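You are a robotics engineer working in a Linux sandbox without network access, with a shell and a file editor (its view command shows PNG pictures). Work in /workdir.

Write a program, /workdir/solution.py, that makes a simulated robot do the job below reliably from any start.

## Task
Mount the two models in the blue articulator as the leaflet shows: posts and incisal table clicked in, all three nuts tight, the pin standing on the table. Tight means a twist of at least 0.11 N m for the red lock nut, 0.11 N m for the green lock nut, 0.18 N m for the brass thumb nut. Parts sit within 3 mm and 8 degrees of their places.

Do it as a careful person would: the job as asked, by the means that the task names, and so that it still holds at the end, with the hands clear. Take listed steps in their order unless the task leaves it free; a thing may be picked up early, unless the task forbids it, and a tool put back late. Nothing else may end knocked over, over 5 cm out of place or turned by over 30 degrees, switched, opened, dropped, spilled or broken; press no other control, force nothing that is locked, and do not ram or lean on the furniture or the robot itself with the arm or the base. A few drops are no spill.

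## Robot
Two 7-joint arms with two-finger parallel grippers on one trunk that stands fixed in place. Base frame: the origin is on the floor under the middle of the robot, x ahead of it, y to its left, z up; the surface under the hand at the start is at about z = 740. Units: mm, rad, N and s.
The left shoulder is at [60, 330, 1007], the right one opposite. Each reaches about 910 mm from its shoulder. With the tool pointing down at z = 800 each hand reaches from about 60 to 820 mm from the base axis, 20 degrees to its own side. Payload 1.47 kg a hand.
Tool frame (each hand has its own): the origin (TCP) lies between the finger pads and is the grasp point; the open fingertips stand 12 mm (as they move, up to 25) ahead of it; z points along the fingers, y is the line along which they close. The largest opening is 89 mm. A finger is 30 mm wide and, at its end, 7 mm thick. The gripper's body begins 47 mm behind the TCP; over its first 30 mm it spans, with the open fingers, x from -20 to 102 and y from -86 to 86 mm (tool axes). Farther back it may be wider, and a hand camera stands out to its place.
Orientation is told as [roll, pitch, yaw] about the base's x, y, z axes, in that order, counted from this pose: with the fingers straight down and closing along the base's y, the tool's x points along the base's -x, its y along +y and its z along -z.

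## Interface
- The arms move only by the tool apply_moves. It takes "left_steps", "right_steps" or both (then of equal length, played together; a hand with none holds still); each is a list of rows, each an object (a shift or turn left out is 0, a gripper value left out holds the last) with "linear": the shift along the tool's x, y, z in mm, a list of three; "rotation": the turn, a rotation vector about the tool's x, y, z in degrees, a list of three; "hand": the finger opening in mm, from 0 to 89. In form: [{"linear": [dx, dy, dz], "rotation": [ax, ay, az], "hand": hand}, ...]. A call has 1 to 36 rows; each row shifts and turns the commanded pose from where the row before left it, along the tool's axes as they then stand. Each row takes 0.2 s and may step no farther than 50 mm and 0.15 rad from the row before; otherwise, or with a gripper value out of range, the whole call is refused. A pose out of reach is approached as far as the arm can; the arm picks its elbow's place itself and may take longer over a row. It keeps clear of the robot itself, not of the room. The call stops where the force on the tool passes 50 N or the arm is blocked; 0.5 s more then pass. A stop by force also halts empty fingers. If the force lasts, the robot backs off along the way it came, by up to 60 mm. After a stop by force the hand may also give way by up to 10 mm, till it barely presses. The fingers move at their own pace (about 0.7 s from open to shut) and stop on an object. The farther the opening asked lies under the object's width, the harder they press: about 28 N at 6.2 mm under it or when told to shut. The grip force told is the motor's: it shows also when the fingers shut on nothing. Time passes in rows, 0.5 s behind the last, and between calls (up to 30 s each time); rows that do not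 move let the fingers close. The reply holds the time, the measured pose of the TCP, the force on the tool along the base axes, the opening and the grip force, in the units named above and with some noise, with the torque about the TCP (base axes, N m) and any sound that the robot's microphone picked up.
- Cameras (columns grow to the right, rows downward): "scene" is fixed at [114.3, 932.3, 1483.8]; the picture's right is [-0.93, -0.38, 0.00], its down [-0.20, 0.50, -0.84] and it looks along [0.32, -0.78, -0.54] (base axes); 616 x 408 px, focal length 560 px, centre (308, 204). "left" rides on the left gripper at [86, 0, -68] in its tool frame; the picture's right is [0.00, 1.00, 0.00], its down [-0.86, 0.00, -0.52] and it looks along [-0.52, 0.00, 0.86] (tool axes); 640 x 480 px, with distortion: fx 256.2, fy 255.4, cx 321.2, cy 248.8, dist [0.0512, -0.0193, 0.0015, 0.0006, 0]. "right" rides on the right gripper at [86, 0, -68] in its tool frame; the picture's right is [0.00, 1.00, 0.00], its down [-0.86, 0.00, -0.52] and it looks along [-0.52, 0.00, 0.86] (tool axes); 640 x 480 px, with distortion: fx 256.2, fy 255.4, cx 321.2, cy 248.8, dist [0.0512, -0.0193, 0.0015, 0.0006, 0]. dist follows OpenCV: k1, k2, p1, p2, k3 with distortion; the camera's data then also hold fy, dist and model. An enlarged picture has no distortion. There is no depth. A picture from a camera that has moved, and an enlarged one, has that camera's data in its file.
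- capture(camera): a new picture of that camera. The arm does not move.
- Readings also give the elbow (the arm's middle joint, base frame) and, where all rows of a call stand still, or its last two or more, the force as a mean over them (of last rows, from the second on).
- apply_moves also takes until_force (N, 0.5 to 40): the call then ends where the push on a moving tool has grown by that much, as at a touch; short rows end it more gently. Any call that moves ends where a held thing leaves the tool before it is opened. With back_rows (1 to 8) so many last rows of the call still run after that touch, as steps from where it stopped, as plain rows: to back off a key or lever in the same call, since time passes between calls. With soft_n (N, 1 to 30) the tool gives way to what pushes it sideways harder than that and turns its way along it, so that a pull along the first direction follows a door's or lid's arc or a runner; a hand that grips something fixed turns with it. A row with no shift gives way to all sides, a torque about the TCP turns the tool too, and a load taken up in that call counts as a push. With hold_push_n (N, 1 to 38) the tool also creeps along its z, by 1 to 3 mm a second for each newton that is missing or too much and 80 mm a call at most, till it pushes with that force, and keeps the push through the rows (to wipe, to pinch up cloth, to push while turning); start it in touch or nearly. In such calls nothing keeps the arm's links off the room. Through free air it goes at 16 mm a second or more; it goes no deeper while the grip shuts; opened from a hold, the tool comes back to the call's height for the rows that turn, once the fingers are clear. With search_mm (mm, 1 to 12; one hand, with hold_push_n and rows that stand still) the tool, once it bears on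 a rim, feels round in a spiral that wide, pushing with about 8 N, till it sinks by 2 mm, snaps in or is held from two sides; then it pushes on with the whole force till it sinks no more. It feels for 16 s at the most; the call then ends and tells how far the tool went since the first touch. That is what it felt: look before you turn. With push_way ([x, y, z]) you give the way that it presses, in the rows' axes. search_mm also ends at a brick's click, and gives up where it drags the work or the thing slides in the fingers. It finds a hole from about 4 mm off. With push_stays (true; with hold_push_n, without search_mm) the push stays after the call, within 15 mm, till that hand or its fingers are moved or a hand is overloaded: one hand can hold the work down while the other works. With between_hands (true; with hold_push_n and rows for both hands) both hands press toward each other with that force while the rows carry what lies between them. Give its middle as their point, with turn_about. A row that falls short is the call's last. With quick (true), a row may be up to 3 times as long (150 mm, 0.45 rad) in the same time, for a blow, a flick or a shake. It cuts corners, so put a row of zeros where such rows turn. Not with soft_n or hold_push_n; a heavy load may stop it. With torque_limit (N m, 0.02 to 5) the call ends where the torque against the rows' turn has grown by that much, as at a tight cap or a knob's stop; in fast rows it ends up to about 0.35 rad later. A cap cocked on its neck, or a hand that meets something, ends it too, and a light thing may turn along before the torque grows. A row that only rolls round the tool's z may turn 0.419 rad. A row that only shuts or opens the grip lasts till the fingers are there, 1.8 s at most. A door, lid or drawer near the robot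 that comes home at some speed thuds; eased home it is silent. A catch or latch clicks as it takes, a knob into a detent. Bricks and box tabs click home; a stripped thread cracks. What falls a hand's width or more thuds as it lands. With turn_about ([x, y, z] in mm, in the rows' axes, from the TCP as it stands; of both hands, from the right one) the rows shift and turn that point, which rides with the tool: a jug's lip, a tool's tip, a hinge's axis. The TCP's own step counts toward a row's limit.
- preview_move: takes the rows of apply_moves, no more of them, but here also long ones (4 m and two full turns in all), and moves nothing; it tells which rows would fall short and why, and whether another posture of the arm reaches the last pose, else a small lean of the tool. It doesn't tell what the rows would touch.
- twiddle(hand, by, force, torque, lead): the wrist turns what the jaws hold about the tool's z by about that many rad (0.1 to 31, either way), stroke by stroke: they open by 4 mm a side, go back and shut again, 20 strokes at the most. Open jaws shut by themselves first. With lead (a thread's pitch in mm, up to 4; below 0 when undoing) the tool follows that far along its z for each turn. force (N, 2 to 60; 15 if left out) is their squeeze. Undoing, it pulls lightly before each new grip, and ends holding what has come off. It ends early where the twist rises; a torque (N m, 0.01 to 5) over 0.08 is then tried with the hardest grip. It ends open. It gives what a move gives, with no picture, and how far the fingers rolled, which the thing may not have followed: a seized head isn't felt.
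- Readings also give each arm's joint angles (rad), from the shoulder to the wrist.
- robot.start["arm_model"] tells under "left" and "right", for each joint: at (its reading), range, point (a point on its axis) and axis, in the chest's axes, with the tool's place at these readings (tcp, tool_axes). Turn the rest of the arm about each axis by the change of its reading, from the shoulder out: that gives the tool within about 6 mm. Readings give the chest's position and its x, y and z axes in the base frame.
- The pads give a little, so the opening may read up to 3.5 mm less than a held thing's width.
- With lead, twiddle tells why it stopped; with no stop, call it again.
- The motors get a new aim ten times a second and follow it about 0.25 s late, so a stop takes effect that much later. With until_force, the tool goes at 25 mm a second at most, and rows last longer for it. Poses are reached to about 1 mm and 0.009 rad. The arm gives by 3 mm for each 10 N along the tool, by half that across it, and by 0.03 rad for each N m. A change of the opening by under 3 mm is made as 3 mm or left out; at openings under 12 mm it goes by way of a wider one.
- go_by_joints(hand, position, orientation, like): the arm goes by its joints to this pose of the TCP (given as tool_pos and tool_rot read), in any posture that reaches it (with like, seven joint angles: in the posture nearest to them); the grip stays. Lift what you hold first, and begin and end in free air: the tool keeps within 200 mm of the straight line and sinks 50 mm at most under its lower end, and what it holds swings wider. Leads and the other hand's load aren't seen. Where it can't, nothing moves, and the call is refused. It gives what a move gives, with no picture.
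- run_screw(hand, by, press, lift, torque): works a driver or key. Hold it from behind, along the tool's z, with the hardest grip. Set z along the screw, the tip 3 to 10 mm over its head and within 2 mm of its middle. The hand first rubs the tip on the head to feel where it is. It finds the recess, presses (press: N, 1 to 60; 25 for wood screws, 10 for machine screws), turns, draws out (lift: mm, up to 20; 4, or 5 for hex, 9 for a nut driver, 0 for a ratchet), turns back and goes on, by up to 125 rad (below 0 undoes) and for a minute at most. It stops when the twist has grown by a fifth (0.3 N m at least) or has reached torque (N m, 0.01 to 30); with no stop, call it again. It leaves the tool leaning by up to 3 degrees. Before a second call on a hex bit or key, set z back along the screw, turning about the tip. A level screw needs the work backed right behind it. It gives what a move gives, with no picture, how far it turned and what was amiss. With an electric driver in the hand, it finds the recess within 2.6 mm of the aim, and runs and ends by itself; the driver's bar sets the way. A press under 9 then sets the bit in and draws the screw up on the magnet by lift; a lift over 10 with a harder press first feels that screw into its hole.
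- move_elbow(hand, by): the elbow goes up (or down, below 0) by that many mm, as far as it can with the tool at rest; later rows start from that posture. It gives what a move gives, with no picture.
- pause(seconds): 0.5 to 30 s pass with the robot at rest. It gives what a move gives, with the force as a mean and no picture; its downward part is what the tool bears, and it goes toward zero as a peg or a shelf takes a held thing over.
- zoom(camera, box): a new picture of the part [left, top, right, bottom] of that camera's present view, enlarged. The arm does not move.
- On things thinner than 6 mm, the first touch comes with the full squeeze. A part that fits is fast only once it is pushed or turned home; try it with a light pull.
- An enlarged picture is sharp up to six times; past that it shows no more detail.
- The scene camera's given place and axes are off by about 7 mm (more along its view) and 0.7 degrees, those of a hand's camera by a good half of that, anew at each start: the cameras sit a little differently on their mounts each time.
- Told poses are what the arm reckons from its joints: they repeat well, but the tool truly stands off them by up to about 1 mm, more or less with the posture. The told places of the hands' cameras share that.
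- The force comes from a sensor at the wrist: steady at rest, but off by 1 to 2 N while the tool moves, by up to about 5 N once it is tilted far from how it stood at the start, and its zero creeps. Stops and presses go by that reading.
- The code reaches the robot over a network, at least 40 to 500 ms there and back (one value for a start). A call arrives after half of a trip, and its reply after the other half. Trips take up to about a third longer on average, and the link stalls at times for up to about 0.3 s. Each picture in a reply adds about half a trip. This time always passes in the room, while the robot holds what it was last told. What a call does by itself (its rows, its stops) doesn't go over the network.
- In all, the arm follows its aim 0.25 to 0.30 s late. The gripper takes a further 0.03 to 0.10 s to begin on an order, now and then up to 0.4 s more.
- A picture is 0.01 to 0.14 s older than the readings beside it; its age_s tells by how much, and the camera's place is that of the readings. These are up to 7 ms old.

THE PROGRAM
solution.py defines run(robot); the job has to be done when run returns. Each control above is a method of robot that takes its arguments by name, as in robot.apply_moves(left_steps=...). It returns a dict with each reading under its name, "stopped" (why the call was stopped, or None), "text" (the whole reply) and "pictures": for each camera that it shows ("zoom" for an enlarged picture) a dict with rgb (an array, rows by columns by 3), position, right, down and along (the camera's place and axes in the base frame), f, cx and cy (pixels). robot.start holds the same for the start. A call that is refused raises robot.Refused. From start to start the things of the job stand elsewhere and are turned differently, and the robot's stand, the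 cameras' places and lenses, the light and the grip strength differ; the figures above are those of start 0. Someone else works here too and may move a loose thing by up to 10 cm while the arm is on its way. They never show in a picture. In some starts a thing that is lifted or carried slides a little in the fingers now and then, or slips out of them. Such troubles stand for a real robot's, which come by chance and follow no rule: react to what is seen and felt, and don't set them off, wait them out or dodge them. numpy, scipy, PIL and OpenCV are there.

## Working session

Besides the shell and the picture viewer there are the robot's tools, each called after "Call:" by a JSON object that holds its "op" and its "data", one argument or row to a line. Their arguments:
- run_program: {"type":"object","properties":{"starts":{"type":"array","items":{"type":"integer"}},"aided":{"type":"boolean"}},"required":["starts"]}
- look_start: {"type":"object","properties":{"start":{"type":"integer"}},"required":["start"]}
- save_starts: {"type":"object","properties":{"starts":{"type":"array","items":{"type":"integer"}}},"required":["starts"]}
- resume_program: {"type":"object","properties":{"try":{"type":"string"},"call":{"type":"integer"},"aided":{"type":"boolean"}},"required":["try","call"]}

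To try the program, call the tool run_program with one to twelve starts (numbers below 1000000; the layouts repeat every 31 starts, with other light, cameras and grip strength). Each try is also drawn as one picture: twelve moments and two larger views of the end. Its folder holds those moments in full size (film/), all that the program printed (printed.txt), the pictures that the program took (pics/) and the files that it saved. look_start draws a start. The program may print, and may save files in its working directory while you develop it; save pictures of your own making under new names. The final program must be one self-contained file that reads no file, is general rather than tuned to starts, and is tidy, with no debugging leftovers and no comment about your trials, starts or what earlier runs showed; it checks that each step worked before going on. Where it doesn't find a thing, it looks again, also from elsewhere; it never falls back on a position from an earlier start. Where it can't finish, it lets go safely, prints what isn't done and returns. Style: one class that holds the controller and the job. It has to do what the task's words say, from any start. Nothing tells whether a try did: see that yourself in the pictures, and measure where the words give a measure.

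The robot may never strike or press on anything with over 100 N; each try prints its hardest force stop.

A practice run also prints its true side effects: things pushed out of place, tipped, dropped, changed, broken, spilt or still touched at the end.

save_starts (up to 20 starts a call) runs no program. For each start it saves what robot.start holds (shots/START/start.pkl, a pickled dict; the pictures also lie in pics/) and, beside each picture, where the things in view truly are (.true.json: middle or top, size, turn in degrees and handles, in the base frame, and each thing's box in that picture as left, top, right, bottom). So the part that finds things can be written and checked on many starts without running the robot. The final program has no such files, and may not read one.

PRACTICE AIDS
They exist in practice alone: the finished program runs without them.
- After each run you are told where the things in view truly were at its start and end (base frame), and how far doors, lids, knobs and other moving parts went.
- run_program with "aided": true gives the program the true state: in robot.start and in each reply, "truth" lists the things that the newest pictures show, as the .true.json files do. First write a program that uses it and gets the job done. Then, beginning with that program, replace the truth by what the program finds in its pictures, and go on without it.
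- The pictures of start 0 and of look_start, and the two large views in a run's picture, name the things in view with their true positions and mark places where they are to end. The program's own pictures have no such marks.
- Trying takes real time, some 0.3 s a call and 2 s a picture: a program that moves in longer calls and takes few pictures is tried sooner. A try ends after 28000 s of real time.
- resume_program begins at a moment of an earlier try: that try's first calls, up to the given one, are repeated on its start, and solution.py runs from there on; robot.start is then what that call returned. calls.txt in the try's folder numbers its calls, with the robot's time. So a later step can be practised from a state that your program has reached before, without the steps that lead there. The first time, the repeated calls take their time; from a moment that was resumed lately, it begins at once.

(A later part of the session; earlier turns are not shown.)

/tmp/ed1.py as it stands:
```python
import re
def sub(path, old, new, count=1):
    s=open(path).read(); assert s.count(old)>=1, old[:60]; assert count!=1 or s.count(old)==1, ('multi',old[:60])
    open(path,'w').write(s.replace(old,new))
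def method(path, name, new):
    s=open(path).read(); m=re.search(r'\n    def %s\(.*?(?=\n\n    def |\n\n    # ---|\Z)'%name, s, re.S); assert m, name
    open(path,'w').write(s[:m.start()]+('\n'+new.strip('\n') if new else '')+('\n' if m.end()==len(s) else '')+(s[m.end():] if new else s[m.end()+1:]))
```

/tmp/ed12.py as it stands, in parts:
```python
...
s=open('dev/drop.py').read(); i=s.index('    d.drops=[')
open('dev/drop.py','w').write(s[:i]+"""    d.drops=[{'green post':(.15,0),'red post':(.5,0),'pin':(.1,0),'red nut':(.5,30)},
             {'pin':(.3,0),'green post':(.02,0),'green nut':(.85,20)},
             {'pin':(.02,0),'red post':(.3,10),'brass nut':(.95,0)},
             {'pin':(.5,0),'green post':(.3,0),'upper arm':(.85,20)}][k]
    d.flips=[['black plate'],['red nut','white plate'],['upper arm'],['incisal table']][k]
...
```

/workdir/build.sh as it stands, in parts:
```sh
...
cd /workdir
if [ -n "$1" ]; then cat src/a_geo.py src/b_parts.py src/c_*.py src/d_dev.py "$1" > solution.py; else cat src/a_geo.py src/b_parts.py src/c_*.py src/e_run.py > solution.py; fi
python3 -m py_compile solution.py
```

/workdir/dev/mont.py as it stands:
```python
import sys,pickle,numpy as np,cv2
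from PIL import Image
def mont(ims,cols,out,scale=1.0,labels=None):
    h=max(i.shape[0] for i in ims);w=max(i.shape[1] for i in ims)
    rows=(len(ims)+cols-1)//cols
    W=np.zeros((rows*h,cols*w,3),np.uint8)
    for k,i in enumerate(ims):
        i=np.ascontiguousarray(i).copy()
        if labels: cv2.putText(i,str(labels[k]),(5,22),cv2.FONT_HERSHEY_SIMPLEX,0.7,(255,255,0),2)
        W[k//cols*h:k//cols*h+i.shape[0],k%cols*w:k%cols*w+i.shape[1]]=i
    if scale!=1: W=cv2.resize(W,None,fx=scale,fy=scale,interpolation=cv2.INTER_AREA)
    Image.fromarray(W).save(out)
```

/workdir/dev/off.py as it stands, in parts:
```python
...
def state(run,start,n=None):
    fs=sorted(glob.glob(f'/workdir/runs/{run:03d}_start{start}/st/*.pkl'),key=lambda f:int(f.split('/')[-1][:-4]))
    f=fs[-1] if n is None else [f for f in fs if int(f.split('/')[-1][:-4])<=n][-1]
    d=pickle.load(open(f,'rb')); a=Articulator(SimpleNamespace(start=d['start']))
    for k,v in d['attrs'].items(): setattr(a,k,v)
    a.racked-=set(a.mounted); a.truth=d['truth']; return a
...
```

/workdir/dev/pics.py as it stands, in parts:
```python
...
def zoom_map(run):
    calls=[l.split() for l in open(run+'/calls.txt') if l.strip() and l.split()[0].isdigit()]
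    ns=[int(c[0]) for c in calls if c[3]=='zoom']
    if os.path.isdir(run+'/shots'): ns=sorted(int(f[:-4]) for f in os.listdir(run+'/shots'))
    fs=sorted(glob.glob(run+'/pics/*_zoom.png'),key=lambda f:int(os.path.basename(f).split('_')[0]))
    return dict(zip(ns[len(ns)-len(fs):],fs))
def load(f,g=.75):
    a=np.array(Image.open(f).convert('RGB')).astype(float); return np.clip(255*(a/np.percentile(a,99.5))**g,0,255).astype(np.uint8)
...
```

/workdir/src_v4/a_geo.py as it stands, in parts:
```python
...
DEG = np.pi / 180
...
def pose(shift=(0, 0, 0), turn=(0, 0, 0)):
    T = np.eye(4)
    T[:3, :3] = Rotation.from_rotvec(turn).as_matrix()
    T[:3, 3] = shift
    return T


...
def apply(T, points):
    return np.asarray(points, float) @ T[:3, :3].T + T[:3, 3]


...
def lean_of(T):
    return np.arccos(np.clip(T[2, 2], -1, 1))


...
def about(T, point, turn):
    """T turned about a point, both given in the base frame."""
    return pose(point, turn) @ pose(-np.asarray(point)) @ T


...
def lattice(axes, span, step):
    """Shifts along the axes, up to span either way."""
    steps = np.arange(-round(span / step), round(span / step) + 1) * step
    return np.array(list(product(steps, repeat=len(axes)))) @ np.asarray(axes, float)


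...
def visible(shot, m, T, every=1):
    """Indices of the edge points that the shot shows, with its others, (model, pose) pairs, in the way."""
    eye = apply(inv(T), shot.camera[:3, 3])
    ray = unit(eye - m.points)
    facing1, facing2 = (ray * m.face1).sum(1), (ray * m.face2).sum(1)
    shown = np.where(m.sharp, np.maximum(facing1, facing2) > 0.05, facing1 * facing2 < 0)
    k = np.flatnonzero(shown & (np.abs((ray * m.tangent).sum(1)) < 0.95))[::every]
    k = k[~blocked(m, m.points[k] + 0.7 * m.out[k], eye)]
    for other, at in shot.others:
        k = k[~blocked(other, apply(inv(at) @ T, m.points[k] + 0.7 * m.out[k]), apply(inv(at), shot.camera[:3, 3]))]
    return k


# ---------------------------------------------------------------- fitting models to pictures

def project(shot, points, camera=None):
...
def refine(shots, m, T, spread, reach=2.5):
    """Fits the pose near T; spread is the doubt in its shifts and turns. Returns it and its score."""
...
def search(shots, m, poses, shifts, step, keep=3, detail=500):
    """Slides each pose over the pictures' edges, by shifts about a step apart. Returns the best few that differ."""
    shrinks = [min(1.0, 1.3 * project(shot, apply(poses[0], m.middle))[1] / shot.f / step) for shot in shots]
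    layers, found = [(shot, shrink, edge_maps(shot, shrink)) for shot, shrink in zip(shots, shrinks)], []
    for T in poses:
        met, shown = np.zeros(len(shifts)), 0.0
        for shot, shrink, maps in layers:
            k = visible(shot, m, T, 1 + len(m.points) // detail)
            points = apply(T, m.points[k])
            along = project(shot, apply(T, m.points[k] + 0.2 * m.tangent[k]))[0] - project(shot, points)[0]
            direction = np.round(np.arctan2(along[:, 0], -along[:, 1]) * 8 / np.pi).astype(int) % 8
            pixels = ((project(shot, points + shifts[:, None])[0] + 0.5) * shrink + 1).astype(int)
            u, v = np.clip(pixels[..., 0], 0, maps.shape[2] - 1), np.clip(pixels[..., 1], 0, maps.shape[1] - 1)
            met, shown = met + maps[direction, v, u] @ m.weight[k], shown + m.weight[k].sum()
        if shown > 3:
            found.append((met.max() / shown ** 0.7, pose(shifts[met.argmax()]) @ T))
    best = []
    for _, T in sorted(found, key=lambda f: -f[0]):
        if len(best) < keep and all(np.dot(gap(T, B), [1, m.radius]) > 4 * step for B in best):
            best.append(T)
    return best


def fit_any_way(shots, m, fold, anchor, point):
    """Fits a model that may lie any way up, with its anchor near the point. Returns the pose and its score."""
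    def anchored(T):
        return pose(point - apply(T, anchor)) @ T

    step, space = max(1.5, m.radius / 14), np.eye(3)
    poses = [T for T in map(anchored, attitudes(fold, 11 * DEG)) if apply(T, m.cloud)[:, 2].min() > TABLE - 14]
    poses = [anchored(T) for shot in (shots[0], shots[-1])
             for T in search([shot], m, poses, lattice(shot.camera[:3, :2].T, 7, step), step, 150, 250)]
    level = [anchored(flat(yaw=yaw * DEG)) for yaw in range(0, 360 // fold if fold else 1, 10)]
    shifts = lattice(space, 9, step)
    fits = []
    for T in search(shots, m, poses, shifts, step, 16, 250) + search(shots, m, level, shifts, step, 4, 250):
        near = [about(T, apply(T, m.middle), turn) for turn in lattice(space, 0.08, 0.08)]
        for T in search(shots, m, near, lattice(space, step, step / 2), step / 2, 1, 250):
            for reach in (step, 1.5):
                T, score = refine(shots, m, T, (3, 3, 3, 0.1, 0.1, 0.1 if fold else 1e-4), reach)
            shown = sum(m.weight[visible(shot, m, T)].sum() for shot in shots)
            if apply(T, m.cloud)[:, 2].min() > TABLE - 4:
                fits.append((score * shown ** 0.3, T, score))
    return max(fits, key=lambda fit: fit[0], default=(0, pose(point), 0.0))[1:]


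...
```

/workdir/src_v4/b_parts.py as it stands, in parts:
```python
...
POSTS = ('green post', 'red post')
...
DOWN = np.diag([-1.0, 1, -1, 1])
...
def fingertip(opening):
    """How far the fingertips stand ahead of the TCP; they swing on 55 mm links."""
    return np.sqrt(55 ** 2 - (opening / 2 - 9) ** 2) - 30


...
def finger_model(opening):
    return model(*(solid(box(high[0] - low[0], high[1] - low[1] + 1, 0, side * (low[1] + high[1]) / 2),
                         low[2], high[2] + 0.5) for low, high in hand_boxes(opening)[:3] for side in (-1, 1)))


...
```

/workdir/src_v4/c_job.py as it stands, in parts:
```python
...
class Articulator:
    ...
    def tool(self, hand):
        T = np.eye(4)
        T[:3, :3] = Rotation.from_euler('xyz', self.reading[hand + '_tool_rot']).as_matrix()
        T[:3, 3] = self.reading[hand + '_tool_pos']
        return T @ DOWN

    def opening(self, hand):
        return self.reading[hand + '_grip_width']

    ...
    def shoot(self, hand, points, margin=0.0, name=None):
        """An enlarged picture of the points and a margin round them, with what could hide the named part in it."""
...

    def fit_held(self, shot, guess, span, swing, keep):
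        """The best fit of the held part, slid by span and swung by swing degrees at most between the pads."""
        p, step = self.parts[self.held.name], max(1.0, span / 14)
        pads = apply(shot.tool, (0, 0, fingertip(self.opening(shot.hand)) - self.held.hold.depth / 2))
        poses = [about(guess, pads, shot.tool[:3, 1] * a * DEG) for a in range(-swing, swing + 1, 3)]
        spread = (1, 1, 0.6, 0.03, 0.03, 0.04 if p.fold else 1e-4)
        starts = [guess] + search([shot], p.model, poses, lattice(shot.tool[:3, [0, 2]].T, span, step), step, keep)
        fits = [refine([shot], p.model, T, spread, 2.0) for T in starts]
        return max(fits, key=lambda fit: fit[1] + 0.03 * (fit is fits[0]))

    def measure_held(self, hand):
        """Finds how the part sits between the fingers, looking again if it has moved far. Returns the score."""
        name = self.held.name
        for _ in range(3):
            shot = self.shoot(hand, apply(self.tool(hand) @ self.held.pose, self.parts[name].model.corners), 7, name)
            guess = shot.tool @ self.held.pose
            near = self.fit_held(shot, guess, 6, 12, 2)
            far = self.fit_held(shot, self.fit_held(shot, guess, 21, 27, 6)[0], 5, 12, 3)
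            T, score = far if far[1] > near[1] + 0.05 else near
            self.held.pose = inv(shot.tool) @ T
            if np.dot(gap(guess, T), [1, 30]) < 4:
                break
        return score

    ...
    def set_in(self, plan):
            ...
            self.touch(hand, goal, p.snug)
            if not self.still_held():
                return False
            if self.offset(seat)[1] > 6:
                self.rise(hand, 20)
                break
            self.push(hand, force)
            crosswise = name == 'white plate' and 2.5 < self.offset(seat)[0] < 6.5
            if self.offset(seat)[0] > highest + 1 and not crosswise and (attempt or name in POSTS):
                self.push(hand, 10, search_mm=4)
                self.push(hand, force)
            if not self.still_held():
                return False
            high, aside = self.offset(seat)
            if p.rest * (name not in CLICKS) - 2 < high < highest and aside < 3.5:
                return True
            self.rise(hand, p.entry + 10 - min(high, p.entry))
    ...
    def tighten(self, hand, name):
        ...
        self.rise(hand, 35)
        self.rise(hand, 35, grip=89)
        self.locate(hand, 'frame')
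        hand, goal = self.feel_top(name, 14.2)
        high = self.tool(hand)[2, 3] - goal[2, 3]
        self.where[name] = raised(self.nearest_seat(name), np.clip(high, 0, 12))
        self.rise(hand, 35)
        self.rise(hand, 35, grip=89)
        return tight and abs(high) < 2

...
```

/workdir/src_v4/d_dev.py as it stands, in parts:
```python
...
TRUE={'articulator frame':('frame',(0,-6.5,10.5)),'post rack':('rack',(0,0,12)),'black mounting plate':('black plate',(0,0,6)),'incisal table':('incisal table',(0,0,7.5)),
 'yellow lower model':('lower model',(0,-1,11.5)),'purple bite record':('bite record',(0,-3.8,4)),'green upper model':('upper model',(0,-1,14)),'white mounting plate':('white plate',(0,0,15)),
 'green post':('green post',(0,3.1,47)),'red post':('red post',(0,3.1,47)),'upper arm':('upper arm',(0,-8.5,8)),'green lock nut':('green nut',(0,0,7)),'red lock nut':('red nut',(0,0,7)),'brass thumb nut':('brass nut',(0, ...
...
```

```bash
cd /workdir && awk '/==== pin/{c++} c>=1' runs/038_start96/log.txt | cut -c1-215 | head -125
```

```text
==== pin: call 509 t=1365.8
PICK pin right lean 8 hand lean 8 turn 285 cost 14
  #511 measure pin 0.90 [749.4 -86.4 746.8] rpy[ -1.1  -1.9 -86.7] d=[-1.4 -0.1  0.4] err[0.1 0.  0.7] tilt 2
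!! pick failed pin
==== pin: call 511 t=1369.2
PICK pin right lean 12 hand lean 10 turn 300 cost 16
  #513 measure pin 0.91 [749.1 -86.8 746.9] rpy[ -1.1  -2.4 -86.7] d=[ 0.4 -0.3  0.1] err[-0.1  0.   0.9] tilt 2
!! held pin 0.68 21mm 17deg
  #521 held pin 0.68 change [  8.7 -13.6  13. ] rpy[-14.1  -9.    1.3] w=13.6 err[-4.4  0.4 12.7] tilt 1
  #522 measure frame 0.76 [ 680.9 -276.9  739.6] rpy[  0.   -0.  -92.4] d=[ 0.2  0.  -0.4] err[-0.6 -0.6  0.1] -0
  #523 measure upper arm 0.58 [ 680.9 -278.   816.6] rpy[ -0.4  -0.1 -92.1] d=[ 1.4 -0.6  0.1] err[-0.5 -0.7 -0.3] -0
  approach -0.5,-1.0 -0.5,-0.9 -0.7,-1.0 -0.2,0.5 0.2,0.6 0.5,-0.7 -0.1,0.4 -0.3,0.3
   #532 t=1400.7 r  until_force=5 [606.4, -275.5, 917.2] F [-0.2, -0.2, 1.9] w 13.6 | stopped in row 8 (right hand): TOUCH; 
  touch [-0.4  0.3 66.4] 0.2
  offset [-0.2 -0.4 66.4] rpy[ 0.   0.1 -0.1] F[-0.2 -0.2  1.9] bias 0.5
   #533 t=1403.4 r  hold_push_n=3.5 soft_n=1 [606.3, -275.3, 916.9] F [-0.2, -0.1, 3.6] w 13.6 | 
  offset [-0.5 -0.6 66.1] rpy[ 0.   0.2 -0. ] F[-0.2 -0.1  3.6] bias 0.5
  #537 held pin 0.67 change [-0.1  0.2 -0. ] rpy[0.2 0.1 0. ] w=13.6 err[-7.6  0.7 10.6] tilt 18
  #538 measure frame 0.75 [ 680.9 -276.5  739.4] rpy[  0.1  -0.  -92.3] d=[-0.4  0.  -0.6] err[-0.6 -0.2 -0.2] -0
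  #539 measure upper arm 0.59 [ 681.2 -277.8  816.9] rpy[ -0.    0.3 -92.3] d=[0.1 0.3 0.3] err[-0.3 -0.5 -0.1] -0
  approach 0.3,-0.4 1.0,-0.2 -0.0,-1.0 -0.5,0.1 0.5,0.2 -0.0,-0.0
   #546 t=1419.5 r  until_force=5 [607.0, -275.2, 917.1] F [0.0, 0.0, 1.9] w 13.6 | stopped in row 8 (right hand): TOUCH; 
  touch [-0.   0.2 66.2] 0.5
  offset [-0.7  0.3 66.3] rpy[ 0.3  0.4 -0.1] F[0.  0.  1.9] bias 0.8
   #547 t=1422.2 r  hold_push_n=3.8 soft_n=1 [606.9, -275.1, 917.0] F [0.0, 0.0, 3.8] w 13.6 | 
  offset [-0.2  0.  66.1] rpy[ 0.2  0.  -0.2] F[0.  0.  3.8] bias 0.8
!! search pin
   #548 t=1442.0 r  hold_push_n=10.8 search_mm=4 [584.5, -275.0, 849.7] F [-0.3, -0.3, 6.6] w 13.6 | the right tool went since the first touch: [-22.5, -0.1, -67.0]
   #549 t=1444.7 r  hold_push_n=3.8 soft_n=1 [583.4, -274.7, 849.2] F [-0.2, -0.1, 3.3] w 13.6 | 
  offset [ 10.  -19.2  -1.4] rpy[1.2 0.8 4.4] F[-0.2 -0.1  3.3] bias 0.8
!! held pin 0.43 20mm 17deg
  #554 held pin 0.43 change [-8.6 14.9 -9.7] rpy[15.1  8.7  0.9] w=13.6 err[-23.    1.1 -39.7] tilt 103
  #555 measure frame 0.74 [ 681.  -276.3  739.6] rpy[  0.1   0.  -92.3] d=[-0.1  0.1 -0.4] err[-0.5 -0.1  0.1] -0
  #556 measure upper arm 0.59 [ 681.5 -277.5  817.1] rpy[  0.3   0.4 -92.3] d=[-0.1  0.2  0.2] err[-0.  -0.2  0. ] -0
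  approach 0.3,-0.3 -0.1,-0.1 -0.1,-0.1
   #561 t=1467.7 r  until_force=5 [619.6, -274.2, 861.5] F [0.1, -0.1, 1.7] w 13.6 | stopped in row 18 (right hand): TOUCH; 
  touch [ 0.2  1.2 -3.7] 0.4
  offset [-1.4 -0.4 -3.7] rpy[ 0.1  0.1 -0.4] F[ 0.1 -0.1  1.7] bias 0.7
   #562 t=1470.4 r  hold_push_n=3.7 soft_n=1 [619.4, -274.3, 861.3] F [0.1, 0.0, 3.3] w 13.6 | 
  offset [-1.2 -0.4 -3.9] rpy[ 0.1  0.2 -0.4] F[0.1 0.  3.3] bias 0.7
  #566 held pin 0.45 change [0.1 0.4 0.1] rpy[ 0.  -0.2 -0. ] w=13.6 err[-34.    0.9 -34.3] tilt 92
  #567 measure frame 0.79 [ 681.  -276.7  739.5] rpy[ -0.   -0.  -92.4] d=[ 0.4  0.  -0.5] err[-0.5 -0.4 -0. ] -0
  #568 measure upper arm 0.53 [ 681.5 -277.6  816.7] rpy[ -0.1   0.2 -92.4] d=[-0.2  0.  -0.3] err[ 0.1 -0.3 -0.2] -0
  approach 0.5,-0.6 0.3,-0.8 -0.1,-0.0
   #573 t=1494.3 r  until_force=5 [619.8, -274.7, 861.1] F [-0.5, 0.0, 1.2] w 13.6 | stopped in row 18 (right hand): TOUCH; 
  touch [ 0.7  0.8 -4. ] 0.4
  offset [-1.5 -0.3 -4. ] rpy[-0.3  0.3  0.2] F[-0.5  0.   1.2] bias 0.7
   #574 t=1497.1 r  hold_push_n=3.7 soft_n=1 [619.4, -274.4, 860.6] F [-1.3, -0.7, 4.2] w 13.6 | 
  offset [-1.9 -0.  -4.5] rpy[0.2 0.5 0. ] F[-1.3 -0.7  4.2] bias 0.7
!! held pin 0.52 10mm 7deg
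  #579 held pin 0.52 change [-4.9  8.7  1.1] rpy[6.  3.4 0.1] w=13.6 err[-28.9   1.3 -33.9] tilt 93
  #580 measure frame 0.79 [ 681.  -276.9  739.4] rpy[ -0.   -0.  -92.4] d=[ 0.2  0.1 -0.6] err[-0.5 -0.6 -0.1] -0
  #581 measure upper arm 0.56 [ 681.6 -277.7  816.5] rpy[ -0.1   0.1 -92.4] d=[-0.2  0.  -0.2] err[ 0.2 -0.3 -0.5] -0
  approach 0.1,-0.5 -0.1,-0.1 -0.1,-0.3
   #586 t=1521.4 r  until_force=5 [621.6, -274.4, 861.5] F [0.2, 0.0, 1.7] w 13.6 | stopped in row 18 (right hand): TOUCH; 
  touch [ 0.7  1.1 -3.1] 0.1
  offset [-1.2  0.2 -3.1] rpy[ 0.1 -0.   0.1] F[0.2 0.  1.7] bias 0.6
   #587 t=1524.2 r  hold_push_n=3.6 soft_n=1 [621.7, -274.4, 861.4] F [-0.8, -0.1, 3.4] w 13.6 | 
  offset [-1.5  0.4 -3.2] rpy[0.2 0.1 0.1] F[-0.8 -0.1  3.4] bias 0.6
  #590 held pin 0.44 change [ 0.2 -0.3 -0.3] rpy[-0.3 -0.1  0. ] w=13.6 err[-33.2   2.  -34.6] tilt 92
  #591 measure frame 0.76 [ 680.9 -276.8  739.3] rpy[ -0.   -0.1 -92.4] d=[-0.  -0.1 -0.7] err[-0.6 -0.6 -0.2] -0
  #592 measure upper arm 0.54 [ 681.6 -277.6  816.5] rpy[ -0.2   0.1 -92.4] d=[-0.   0.1 -0. ] err[ 0.1 -0.2 -0.5] -0
  approach 0.3,-0.4 0.3,-0.2 0.2,-0.0
   #597 t=1546.5 r  until_force=5 [623.0, -274.1, 861.5] F [-0.6, -0.3, 1.6] w 13.6 | stopped in row 19 (right hand): TOUCH; 
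  touch [ 2.4  1.3 -3.4] 0.1
  offset [-2.2  1.5 -3.4] rpy[ 0.1 -0.1  0.1] F[-0.6 -0.3  1.6] bias 0.3
   #598 t=1549.3 r  hold_push_n=3.3 soft_n=1 [623.0, -274.0, 861.3] F [-0.9, -0.1, 3.3] w 13.6 | 
  offset [-2.4  1.6 -3.6] rpy[ 0.2 -0.   0.1] F[-0.9 -0.1  3.3] bias 0.3
!! put back pin
  PUT DOWN [548.6 -67.9 740.9] rpy[ 56.3  25.7 -46.1] lean 60 hand lean 65
  #601 held pin 0.47 change [-0.   0.  -0.3] rpy[0.2 0.1 0. ] w=13.6 err[  6.4  11.7 -46.4] tilt 153
  approach -0.2,0.6 -1.1,0.7 -0.1,1.1 -0.8,0.0 0.3,0.2 0.3,-0.1
  touch [ 0.2  0.2 -8.4] 0.3
==== hunt pin: call 612 t=1579.2
   #613 t=1580.2 r move_elbow by=150 [506.2, -141.2, 852.0] F [0.4, 0.0, 0.6] w 88.4 | right hand out of reach, approached as far as the arm can: row 1 [ 0.2  0.2 -0.1  2.5  1.9  0.9 -2.6]
  #637 any way 5 shots 0.48 [566.1 -38.8 742.9] rpy[ 86.6   1.9 -30.7] from [ 526. -106.  743.]
!! hunt pin True lean 87
  hunted [566.1 -38.8 742.9] rpy[ 86.6   1.9 -30.7]  err[0.2 0.2 0.5] tilt 87 real 52
!! set_in failed pin
==== pin: call 639 t=1636.0
PICK pin right lean 37 hand lean 50 turn 285 cost 65
  #641 measure pin 0.81 [565.3 -39.  741.1] rpy[ 85.3   1.9 -30.7] d=[-0.5 -1.9  0.4] err[-0.4  0.1 -0.5] tilt 87
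   #647 t=1661.5 r move_elbow by=150 [522.7, -113.5, 810.9] F [0.3, -0.1, 0.6] w 14.0 | right hand out of reach, approached as far as the arm can: row 1 [ 0.2  0.6 -0.2  2.3 -1.3 -0.8  0.2]
!! held pin 0.32 1mm 1deg
  #650 held pin 0.32 change [-1.3 -0.4  0.2] rpy[-0.8  1.  -0. ] w=13.6 err[ 4.1 -1.4  0.1] tilt 2
  #651 measure frame 0.70 [ 679.9 -277.   740.1] rpy[  0.    0.1 -92.3] d=[ 0.2 -1.1  0.1] err[-1.6 -0.7  0.6] -0
  #652 measure upper arm 0.81 [ 681.2 -277.7  816.6] rpy[ -0.1   0.2 -92.2] d=[-0.   0.7  0.2] err[-0.2 -0.4 -0.3] -0
!! put back pin
  PUT DOWN [441.1 -38.6 746.9] rpy[ 90.  15. -15.] lean 90 hand lean 54
   #653 t=1676.4 r move_elbow by=150 [609.7, -294.5, 947.6] F [-0.1, -0.5, 0.9] w 13.6 | right hand out of reach, approached as far as the arm can: row 1 [-0.8  0.3  0.8  2.   0.5  0.9  1.4]
!! held pin 0.25 0mm 0deg
  #656 held pin 0.25 change [ 0.2  0.2 -0.1] rpy[0.2 0.2 0. ] w=13.6 err[-3.7  1.1  0.5] tilt 91
  approach 0.4,0.3 -0.1,0.3 -0.1,0.3
   #660 t=1696.9 r  until_force=4 [419.3, -123.8, 769.8] F [-0.1, -0.5, 1.1] w 13.6 | stopped in row 9 (right hand): TOUCH; 
  touch [-0.4  0.3  0.9] 0.2
==== hunt pin: call 664 t=1703.9
   #665 t=1704.9 r move_elbow by=150 [420.0, -124.5, 839.7] F [0.2, 0.0, 0.0] w 88.4 | right hand out of reach, approached as far as the arm can: row 1 [ 0.3 -0.  -0.1  2.7  1.7  0.8 -2.5]
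  #690 any way 5 shots 0.51 [448.5 -39.6 742.5] rpy[ 86.3   2.6 -19.2] from [ 422. -113.  744.]
!! hunt pin True lean 86
  hunted [448.5 -39.6 742.5] rpy[ 86.3   2.6 -19.2]  err[ 0.5 -0.2  0.3] tilt 87 real 53
!! set_in failed pin
==== pin: call 693 t=1763.3
PICK pin right lean 37 hand lean 49 turn 285 cost 66
  #695 measure pin 0.65 [447.8 -39.8 741.3] rpy[ 85.1   2.6 -19.3] d=[-0.5 -1.3  0.3] err[-0.2 -0.3 -0.1] tilt 87
   #701 t=1786.0 r move_elbow by=150 [420.2, -119.8, 809.5] F [0.2, 0.2, 0.3] w 14.0 | right hand out of reach, approached as far as the arm can: row 1 [-0.2  0.5  0.1  2.5 -1.5 -0.8  0. ]
   #702 t=1788.8 r  [578.7, -223.1, 914.0] F [-0.7, 0.0, 0.3] w 14.0 | right hand out of reach, approached as far as the arm can: row 10 (row 10: joint 6 at its end (1 is at the shoulder); short by 19.0 mm and 0.105
!! fly short 65 mm
   #703 t=1789.8 r move_elbow by=150 [578.6, -222.9, 913.9] F [-0.7, 0.1, 0.3] w 14.0 | right hand out of reach, approached as far as the arm can: row 1 [ 0.5  1.2 -0.7  0.5 -2.8 -1.6  1.9]
REFUSED go_by_joints it found no way there; nothing moved
   #707 t=1798.1 r  [566.1, -352.6, 960.7] F [-1.0, -0.1, -0.1] w 14.0 | right hand out of reach, approached as far as the arm can: row 7 (row 7: joint 6 at its end (1 is at the shoulder); short by 19.0 mm and 0.035
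!! fly short 116 mm
  #708 held pin 0.89 change [ 1.5  1.1 -0.5] rpy[0.7 0.1 0. ] w=14.0 err[-0.6 -0.7 -1.1] tilt 15
  #709 measure frame 0.11 [ 673.8 -280.5  740. ] rpy[ -0.    0.  -96.1] d=[ 3.8 -5.9 -0. ] err[-7.7 -3.8  0.5] -4
  #710 measure frame 0.15 [ 682.2 -293.9  740. ] rpy[ -0.   -0.  -84.7] d=[16.8  3.   0. ] err[  0.7 -18.5   0.5] 7
  #711 measure frame 0.14 [ 682.6 -297.2  740. ] rpy[  0.   -0.  -84.8] d=[20.1  3.5  0. ] err[  1.1 -21.7   0.5] 7
!! survey ['frame']
   #712 t=1801.1 r move_elbow by=150 [566.0, -353.1, 961.2] F [-0.9, 0.2, 0.2] w 14.0 | right hand out of reach, approached as far as the arm can: row 1 [ 0.3  1.  -0.6  0.7 -3.  -1.6  1.9]
REFUSED go_by_joints it found no way there; nothing moved
   #716 t=1809.3 r move_elbow by=150 [635.8, -293.7, 1019.9] F [-0.1, 0.1, 0.9] w 14.0 | right hand out of reach, approached as far as the arm can: row 1 [ 0.5  0.6 -0.8  1.2 -2.6 -1.   2.9]
REFUSED go_by_joints it found no way there; nothing moved
   #721 t=1818.9 r move_elbow by=150 [635.4, -294.1, 1019.6] F [0.1, -0.1, 0.6] w 14.0 | right hand out of reach, approached as far as the arm can: row 1 [ 0.5  0.6 -0.8  1.2 -2.6 -1.   2.9]
REFUSED go_by_joints it found no way there; nothing moved
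   #725 t=1827.7 r move_elbow by=150 [375.5, -294.3, 1019.5] F [0.1, 0.4, 0.6] w 14.0 | right hand out of reach, approached as far as the arm can: row 1 [-0.3 -0.5  0.3  2.3 -3.  -0.8  3.1]
REFUSED go_by_joints it found no way there; nothing moved
REFUSED go_by_joints it found no way there; nothing moved
```

```bash
cd /workdir && export OMP_NUM_THREADS=1 && grep -h "top felt.*nut" runs/02[2-9]*/log.txt runs/038*/log.txt | sed 's/\[/ /;s/\]/ /' | awk '{print $3,-$7}' | sort -k1,1 -k2,2n | awk '{a[$1]=a[$1]" "$2} END{for(k in a) print k,a[k]}'; ls runs/038_start96/ov | grep "held_pin" | head -5; cat dev/pics.py | head -30; python3 dev/pics.py 38.96 o521 o650 519 o708
```

```text
red  -0.6 -0.6 -0.5 -0.4 -0.3 -0.3 -0.2 -0.2 -0.1 0 0 0 0 0 0 0.1 0.1 0.2 0.2 0.3 0.3 0.3 0.5 0.6 0.6 0.9 1.2
green  -0.6 -0.4 -0.4 -0.3 -0.2 -0.1 0 0 0 0 0 0 0 0 0 0.1 0.1 0.1 0.2 0.2 0.3 0.3 0.3 0.6 0.7 1 2 2.1
brass  -0.2 0 0.1 0.2 0.2 0.2 0.2 0.3 0.3 0.3 0.4 0.4 0.4 0.4 0.4 0.5 0.5 0.5 0.6 0.6 0.6 0.8 0.8 1.2 1.2
0521_held_pin.jpg
0537_held_pin.jpg
0554_held_pin.jpg
0566_held_pin.jpg
0579_held_pin.jpg
import sys,glob,os,numpy as np
sys.path.insert(0,'/workdir/dev')
from mont import mont
from PIL import Image
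def zoom_map(run):
    calls=[l.split() for l in open(run+'/calls.txt') if l.strip() and l.split()[0].isdigit()]
    ns=[int(c[0]) for c in calls if c[3]=='zoom']
    if os.path.isdir(run+'/shots'): ns=sorted(int(f[:-4]) for f in os.listdir(run+'/shots'))
    fs=sorted(glob.glob(run+'/pics/*_zoom.png'),key=lambda f:int(os.path.basename(f).split('_')[0]))
    return dict(zip(ns[len(ns)-len(fs):],fs))
def load(f,g=.75):
    a=np.array(Image.open(f).convert('RGB')).astype(float); return np.clip(255*(a/np.percentile(a,99.5))**g,0,255).astype(np.uint8)
if __name__=='__main__':
    a=sys.argv[1].split("."); run=glob.glob("/workdir/runs/%03d_start%s"%(int(a[0]),a[1] if len(a)>1 else "*"))[0]; ns=sys.argv[2:]; zm=zoom_map(run); ims=[]
    for n in ns:
        if n.startswith('o'): ims.append(np.array(Image.open(glob.glob(run+'/ov/%04d_*'%int(n[1:]))[0])))
        else: ims.append(load(zm[int(n)]))
    cols=1 if len(ims)==1 else 2 if len(ims)<=4 else 3 if len(ims)<=9 else 4
    mont(ims,cols,'/tmp/m.png',min(1,1400/640/cols),ns)Traceback (most recent call last):
  File "/workdir/dev/pics.py", line 17, in <module>
    else: ims.append(load(zm[int(n)]))
                          ~~^^^^^^^^
KeyError: 519
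```

View /tmp/m.png

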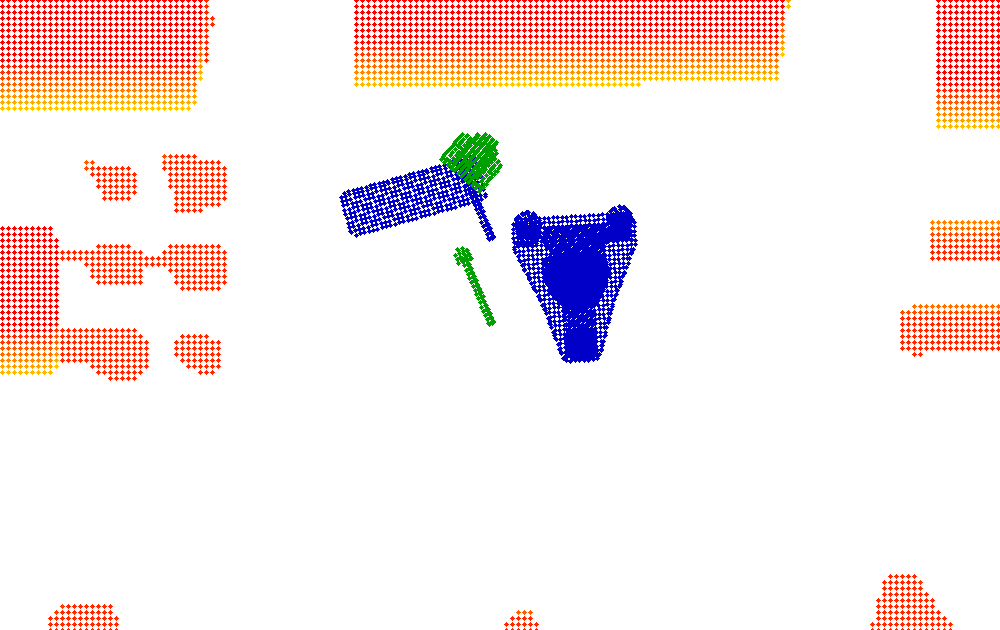

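```bash
cd /workdir && export OMP_NUM_THREADS=1 && ls runs/038_start96/shots | sort -n | awk -F. '$1>515&&$1<523' | xargs; python3 dev/pics.py 38.96 520 o521 o650 o708
```

```text
520.pkl 521.pkl 522.pkl
```

View /tmp/m.png

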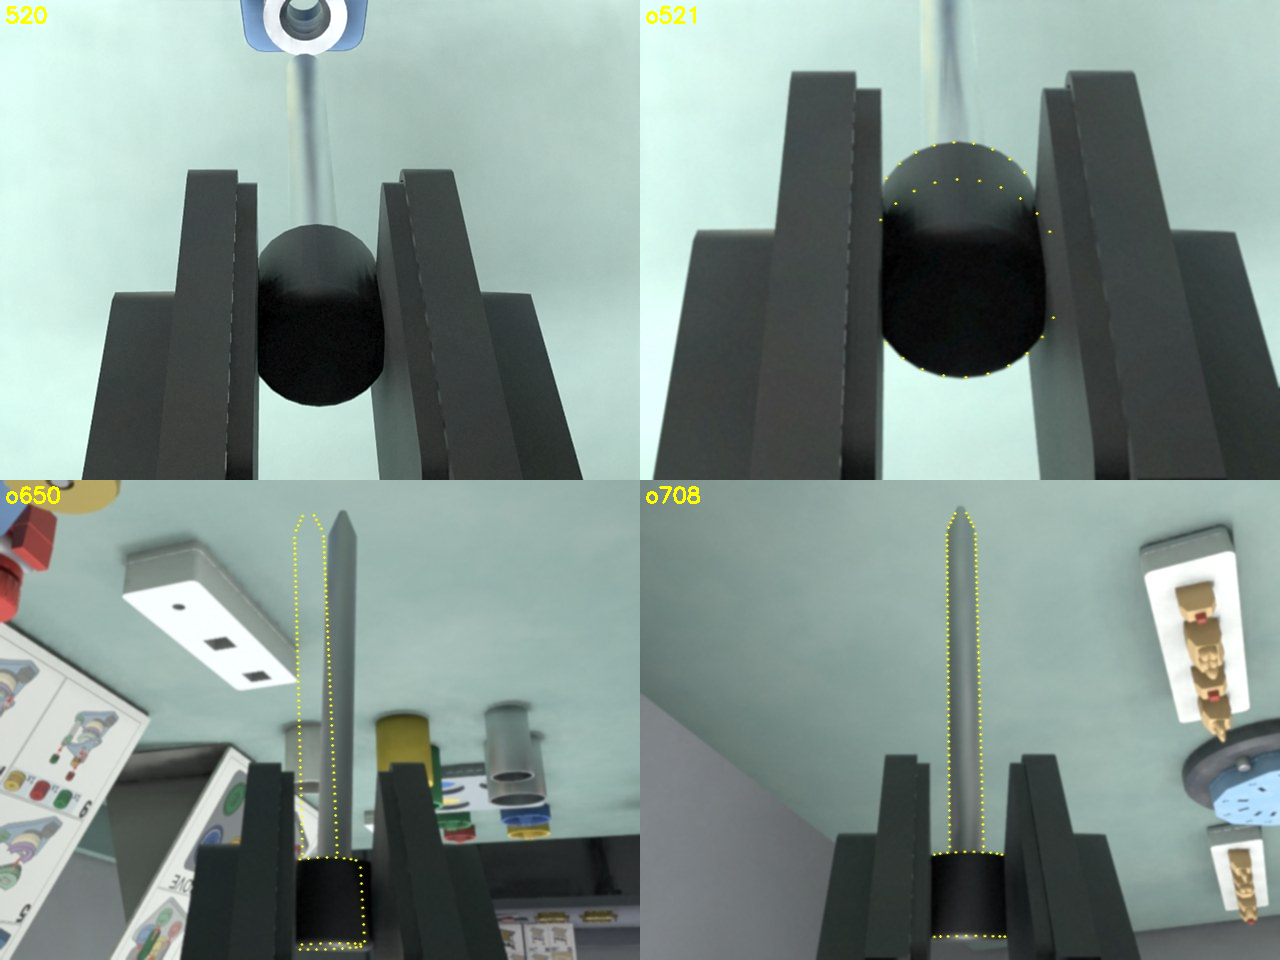

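```bash
cd /workdir && export OMP_NUM_THREADS=1 && cat > /tmp/e44.py <<'EOF'
exec(open('/tmp/ed1.py').read())
C='src/c_job.py'; A='src/a_geo.py'
method(C,'fit_held','''
    def fit_held(self, shot, guess, span, swing, keep, skews=(0,)):
        """The best fit of the held part, slid by span and swung by swing degrees at most between the pads.

        Returns its worth, which also grows with how much of the part it shows, its pose and its score.
        """
        p, step, closing = self.parts[self.held.name], max(1.0, span / 14), shot.tool[:3, 1]
        pads = apply(shot.tool, (0, 0, fingertip(self.opening(shot.hand)) - self.held.hold.depth / 2))
        poses = [about(guess, pads, (closing * a + np.cross(closing, guess[:3, 2]) * b) * DEG)
                 for a in range(-swing, swing + 1, 3) for b in skews]
        spread = (1, 1, 0.6, 0.03, 0.03, 0.04 if p.fold else 1e-4)
        starts = [guess] + search([shot], p.model, poses, lattice(shot.tool[:3, [0, 2]].T, span, step), step, keep)
        fits = [refine([shot], p.model, T, spread, 2.0) for T in starts]
        return max(((score * shown([shot], p.model, T) ** 0.5 * (1.05 if T is fits[0][0] else 1), T, score)
                    for T, score in fits), key=lambda fit: fit[0])
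''')
sub(C,"""            near = self.fit_held(shot, guess, 6, 12, 2)
            far = self.fit_held(shot, self.fit_held(shot, guess, 21, 27, 6)[0], 5, 12, 3)
            T, score = far if far[1] > near[1] + 0.05 else near
""","""            near = self.fit_held(shot, guess, 6, 12, 3, skews)
            far = self.fit_held(shot, self.fit_held(shot, guess, 21, 27, 6)[1], 5, 12, 3, skews)
            _, T, score = far if far[0] > 1.1 * near[0] else near
""")
sub(C,"""        name = self.held.name
        for _ in range(3):
            shot = self.shoot(hand, apply(self.tool(hand) @ self.held.pose""","""        name = self.held.name
        skews = range(-8, 9, 2) if self.parts[name].tall else (0,)
        for _ in range(3):
            shot = self.shoot(hand, apply(self.tool(hand) @ self.held.pose""")
sub(A,"""# ---------------------------------------------------------------- fitting models to pictures
""","""def shown(shots, m, T):
    return sum(m.weight[visible(shot, m, T)].sum() for shot in shots)


# ---------------------------------------------------------------- fitting models to pictures
""")
sub(A,"""            shown = sum(m.weight[visible(shot, m, T)].sum() for shot in shots)
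""","")
sub(A,"fits.append((score * shown ** 0.3, T, score))","fits.append((score * shown(shots, m, T) ** 0.3, T, score))")
sub(A,"    shown = np.where(m.sharp,","    drawn = np.where(m.sharp,")
sub(A,"np.flatnonzero(shown & (","np.flatnonzero(drawn & (")
sub(A,"met, shown = np.zeros(len(shifts)), 0.0","met, total = np.zeros(len(shifts)), 0.0")
sub(A,"met, shown = met + maps[direction, v, u] @ m.weight[k], shown + m.weight[k].sum()","met, total = met + maps[direction, v, u] @ m.weight[k], total + m.weight[k].sum()")
sub(A,"if shown > 3:","if total > 3:")
sub(A,"met.max() / shown ** 0.7","met.max() / total ** 0.7")
sub(C,"return tight and abs(high) < 2","return tight and abs(high) < 3.2")
sub(C,"not crosswise and (attempt or name in POSTS):","not crosswise and (attempt and name != 'pin' or name in POSTS):")
EOF
python3 /tmp/e44.py && ./build.sh dev/full.py && cat > /tmp/t20.py <<'EOF'
exec(open('/tmp/t10.py').read().split("if __name__")[0])
import re,os
par=int(sys.argv[1]); names=sys.argv[2:]; k=0; rng=np.random.default_rng(par); A=None; out=[]
for d in sorted(glob.glob('/workdir/runs/022*')+glob.glob('/workdir/runs/029*')+glob.glob('/workdir/runs/03[0-368]*')):
    run,st=int(d.split('/')[-1][:3]),int(d.split('start')[1]); zm=None; prev=0
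    for n in sorted(int(f[:-4]) for f in os.listdir(d+'/shots')):
        r=pickle.load(open(f'{d}/shots/{n}.pkl','rb'))
        if not r['held'] or r['held']['name']!=r['name'] or r['name'] not in names: continue
        first=n-prev>1; prev=n
        if not first: continue
        k+=1
        if k%2!=par: continue
        name=r['name']; t=[t for q,t in r['truth'].items() if q in TRUE and TRUE[q][0]==name][0]
        A=A or state(38,93); a=A; zm=zm or zoom_map(d); s=SimpleNamespace(**r['shot'])
        if n not in zm: continue
        s.image=cv2.GaussianBlur(np.array(Image.open(zm[n]).convert('RGB')).astype(np.float32),(0,0),1.0); s.others=[(finger_model(round(r['opening'])),s.tool)]
        a.held=SimpleNamespace(**r['held']); a.reading[s.hand+'_grip_width']=r['opening']; p=a.parts[name]; g=s.tool@a.held.pose
        if not hasattr(a.held.hold,'depth'): continue
        e=lambda T: np.linalg.norm(apply(T,TRUE[t['name']][1])-t['centre'])
        skews=range(-8,9,2) if p.tall else (0,); t0=time.time(); row=dict(id=f'{run}.{st}.{n}',name=name,g=e(g),lean=lean_of(a.held.pose@DOWN)/DEG)
        pads=apply(s.tool,(0,0,fingertip(r['opening'])-a.held.hold.depth/2))
        for tag,guess in (('a',g),('b',pose(s.tool[:3,[0,2]]@rng.uniform(-8,8,2))@about(g,pads,s.tool[:3,1]*rng.uniform(-12,12)*DEG))):
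            near=a.fit_held(s,guess,6,12,3,skews); far=a.fit_held(s,a.fit_held(s,guess,21,27,6)[1],5,12,3,skews)
            row[tag]=[(f[0],f[2],e(f[1])) for f in (near,far)]
        row['t']=time.time()-t0; out.append(row)
pickle.dump(out,open(f'/tmp/held{par}.pkl','wb'))
EOF
cat > /tmp/t21.py <<'EOF'
import pickle,numpy as np
R=pickle.load(open('/tmp/held0.pkl','rb'))+pickle.load(open('/tmp/held1.pkl','rb')); print(len(R),np.mean([r['t'] for r in R])/2)
for tag in 'ab':
    bad=0
    for r in sorted(R,key=lambda r:r['id']):
        n,f=r[tag]; c=f if f[0]>1.1*n[0] else n
        if c[2]>2.5 or c[1]<0.42: bad+=1; print(tag,r['id'],r['name'],f"lean {r['lean']:.0f} guess {r['g']:.1f} near",np.round(n,2),'far',np.round(f,2))
    print(tag,'bad',bad)
EOF
(python3 /tmp/t20.py 0 pin > /tmp/o0.txt 2>&1 &); python3 /tmp/t20.py 1 pin; sleep 25; cat /tmp/o0.txt; python3 /tmp/t21.py
```

```text
Traceback (most recent call last):
  File "/tmp/t20.py", line 8, in <module>
    if not r['held'] or r['held']['name']!=r['name'] or r['name'] not in names: continue
                                           ~^^^^^^^^
KeyError: 'name'Traceback (most recent call last):
  File "/tmp/t20.py", line 8, in <module>
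    if not r['held'] or r['held']['name']!=r['name'] or r['name'] not in names: continue
                                           ~^^^^^^^^
KeyError: 'name'
Traceback (most recent call last):
  File "/tmp/t21.py", line 2, in <module>
    R=pickle.load(open('/tmp/held0.pkl','rb'))+pickle.load(open('/tmp/held1.pkl','rb')); print(len(R),np.mean([r['t'] for r in R])/2)
                  ~~~~^^^^^^^^^^^^^^^^^^^^^^^
FileNotFoundError: [Errno 2] No such file or directory: '/tmp/held0.pkl'
```

```bash
cd /workdir && export OMP_NUM_THREADS=1 && python3 - <<'EOF'
exec(open('/tmp/ed1.py').read())
sub('/tmp/t20.py',"        if not r['held'] or","        if 'name' not in r:\n            fs=glob.glob(f'{d}/ov/{n:04d}_held_*'); r['name']=fs and r['held'] and r['held']['name']\n        if not r['held'] or")
sub('/tmp/t20.py',"        if not hasattr(a.held.hold,'depth'): continue\n","        if not hasattr(a.held,'hold') or not hasattr(a.held.hold,'depth'): continue\n")
EOF
(python3 /tmp/t20.py 0 pin > /tmp/o0.txt 2>&1 &); python3 /tmp/t20.py 1 pin; sleep 25; cat /tmp/o0.txt; python3 /tmp/t21.py
```

```text
43 0.3506251629008803
a 33.75.795 pin lean 35 guess 5.0 near [10.3   0.76  3.01] far [10.97  0.81  1.11]
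a 38.96.552 pin lean 29 guess 39.9 near [ 4.48  0.37 43.35] far [ 5.65  0.43 48.09]
a 38.96.566 pin lean 12 guess 48.6 near [ 7.11  0.55 47.39] far [ 7.12  0.55 45.4 ]
a 38.96.578 pin lean 12 guess 48.4 near [ 7.12  0.54 46.17] far [ 7.02  0.55 48.14]
a 38.96.590 pin lean 5 guess 47.7 near [ 6.75  0.52 50.54] far [ 6.7   0.51 50.69]
a 38.96.601 pin lean 5 guess 48.0 near [ 6.31  0.47 48.31] far [ 6.43  0.48 48.71]
a bad 6
b 22.38.451 pin lean 17 guess 2.4 near [5.94 0.46 6.12] far [7.42 0.56 4.39]
b 38.100.511 pin lean 25 guess 6.8 near [4.38 0.44 3.64] far [8.82 0.7  2.54]
b 38.94.544 pin lean 32 guess 1.2 near [5.53 0.63 4.11] far [5.76 0.64 4.11]
b 38.96.520 pin lean 12 guess 1.6 near [5.11 0.38 4.69] far [5.52 0.41 3.95]
b 38.96.537 pin lean 29 guess 13.1 near [8.48 0.69 2.56] far [ 5.78  0.45 11.35]
b 38.96.552 pin lean 29 guess 39.9 near [ 5.12  0.41 34.71] far [ 5.1   0.41 45.89]
b 38.96.566 pin lean 12 guess 48.6 near [ 6.89  0.54 48.69] far [ 7.11  0.55 46.82]
b 38.96.578 pin lean 12 guess 48.4 near [ 6.76  0.53 44.7 ] far [ 6.97  0.54 48.48]
b 38.96.590 pin lean 5 guess 47.7 near [ 6.33  0.49 46.87] far [ 6.46  0.5  48.91]
b 38.96.601 pin lean 5 guess 48.0 near [ 6.06  0.47 50.95] far [ 6.48  0.48 49.1 ]
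b 38.96.656 pin lean 36 guess 4.2 near [3.69 0.28 3.28] far [ 3.68  0.26 12.78]
b bad 11
```

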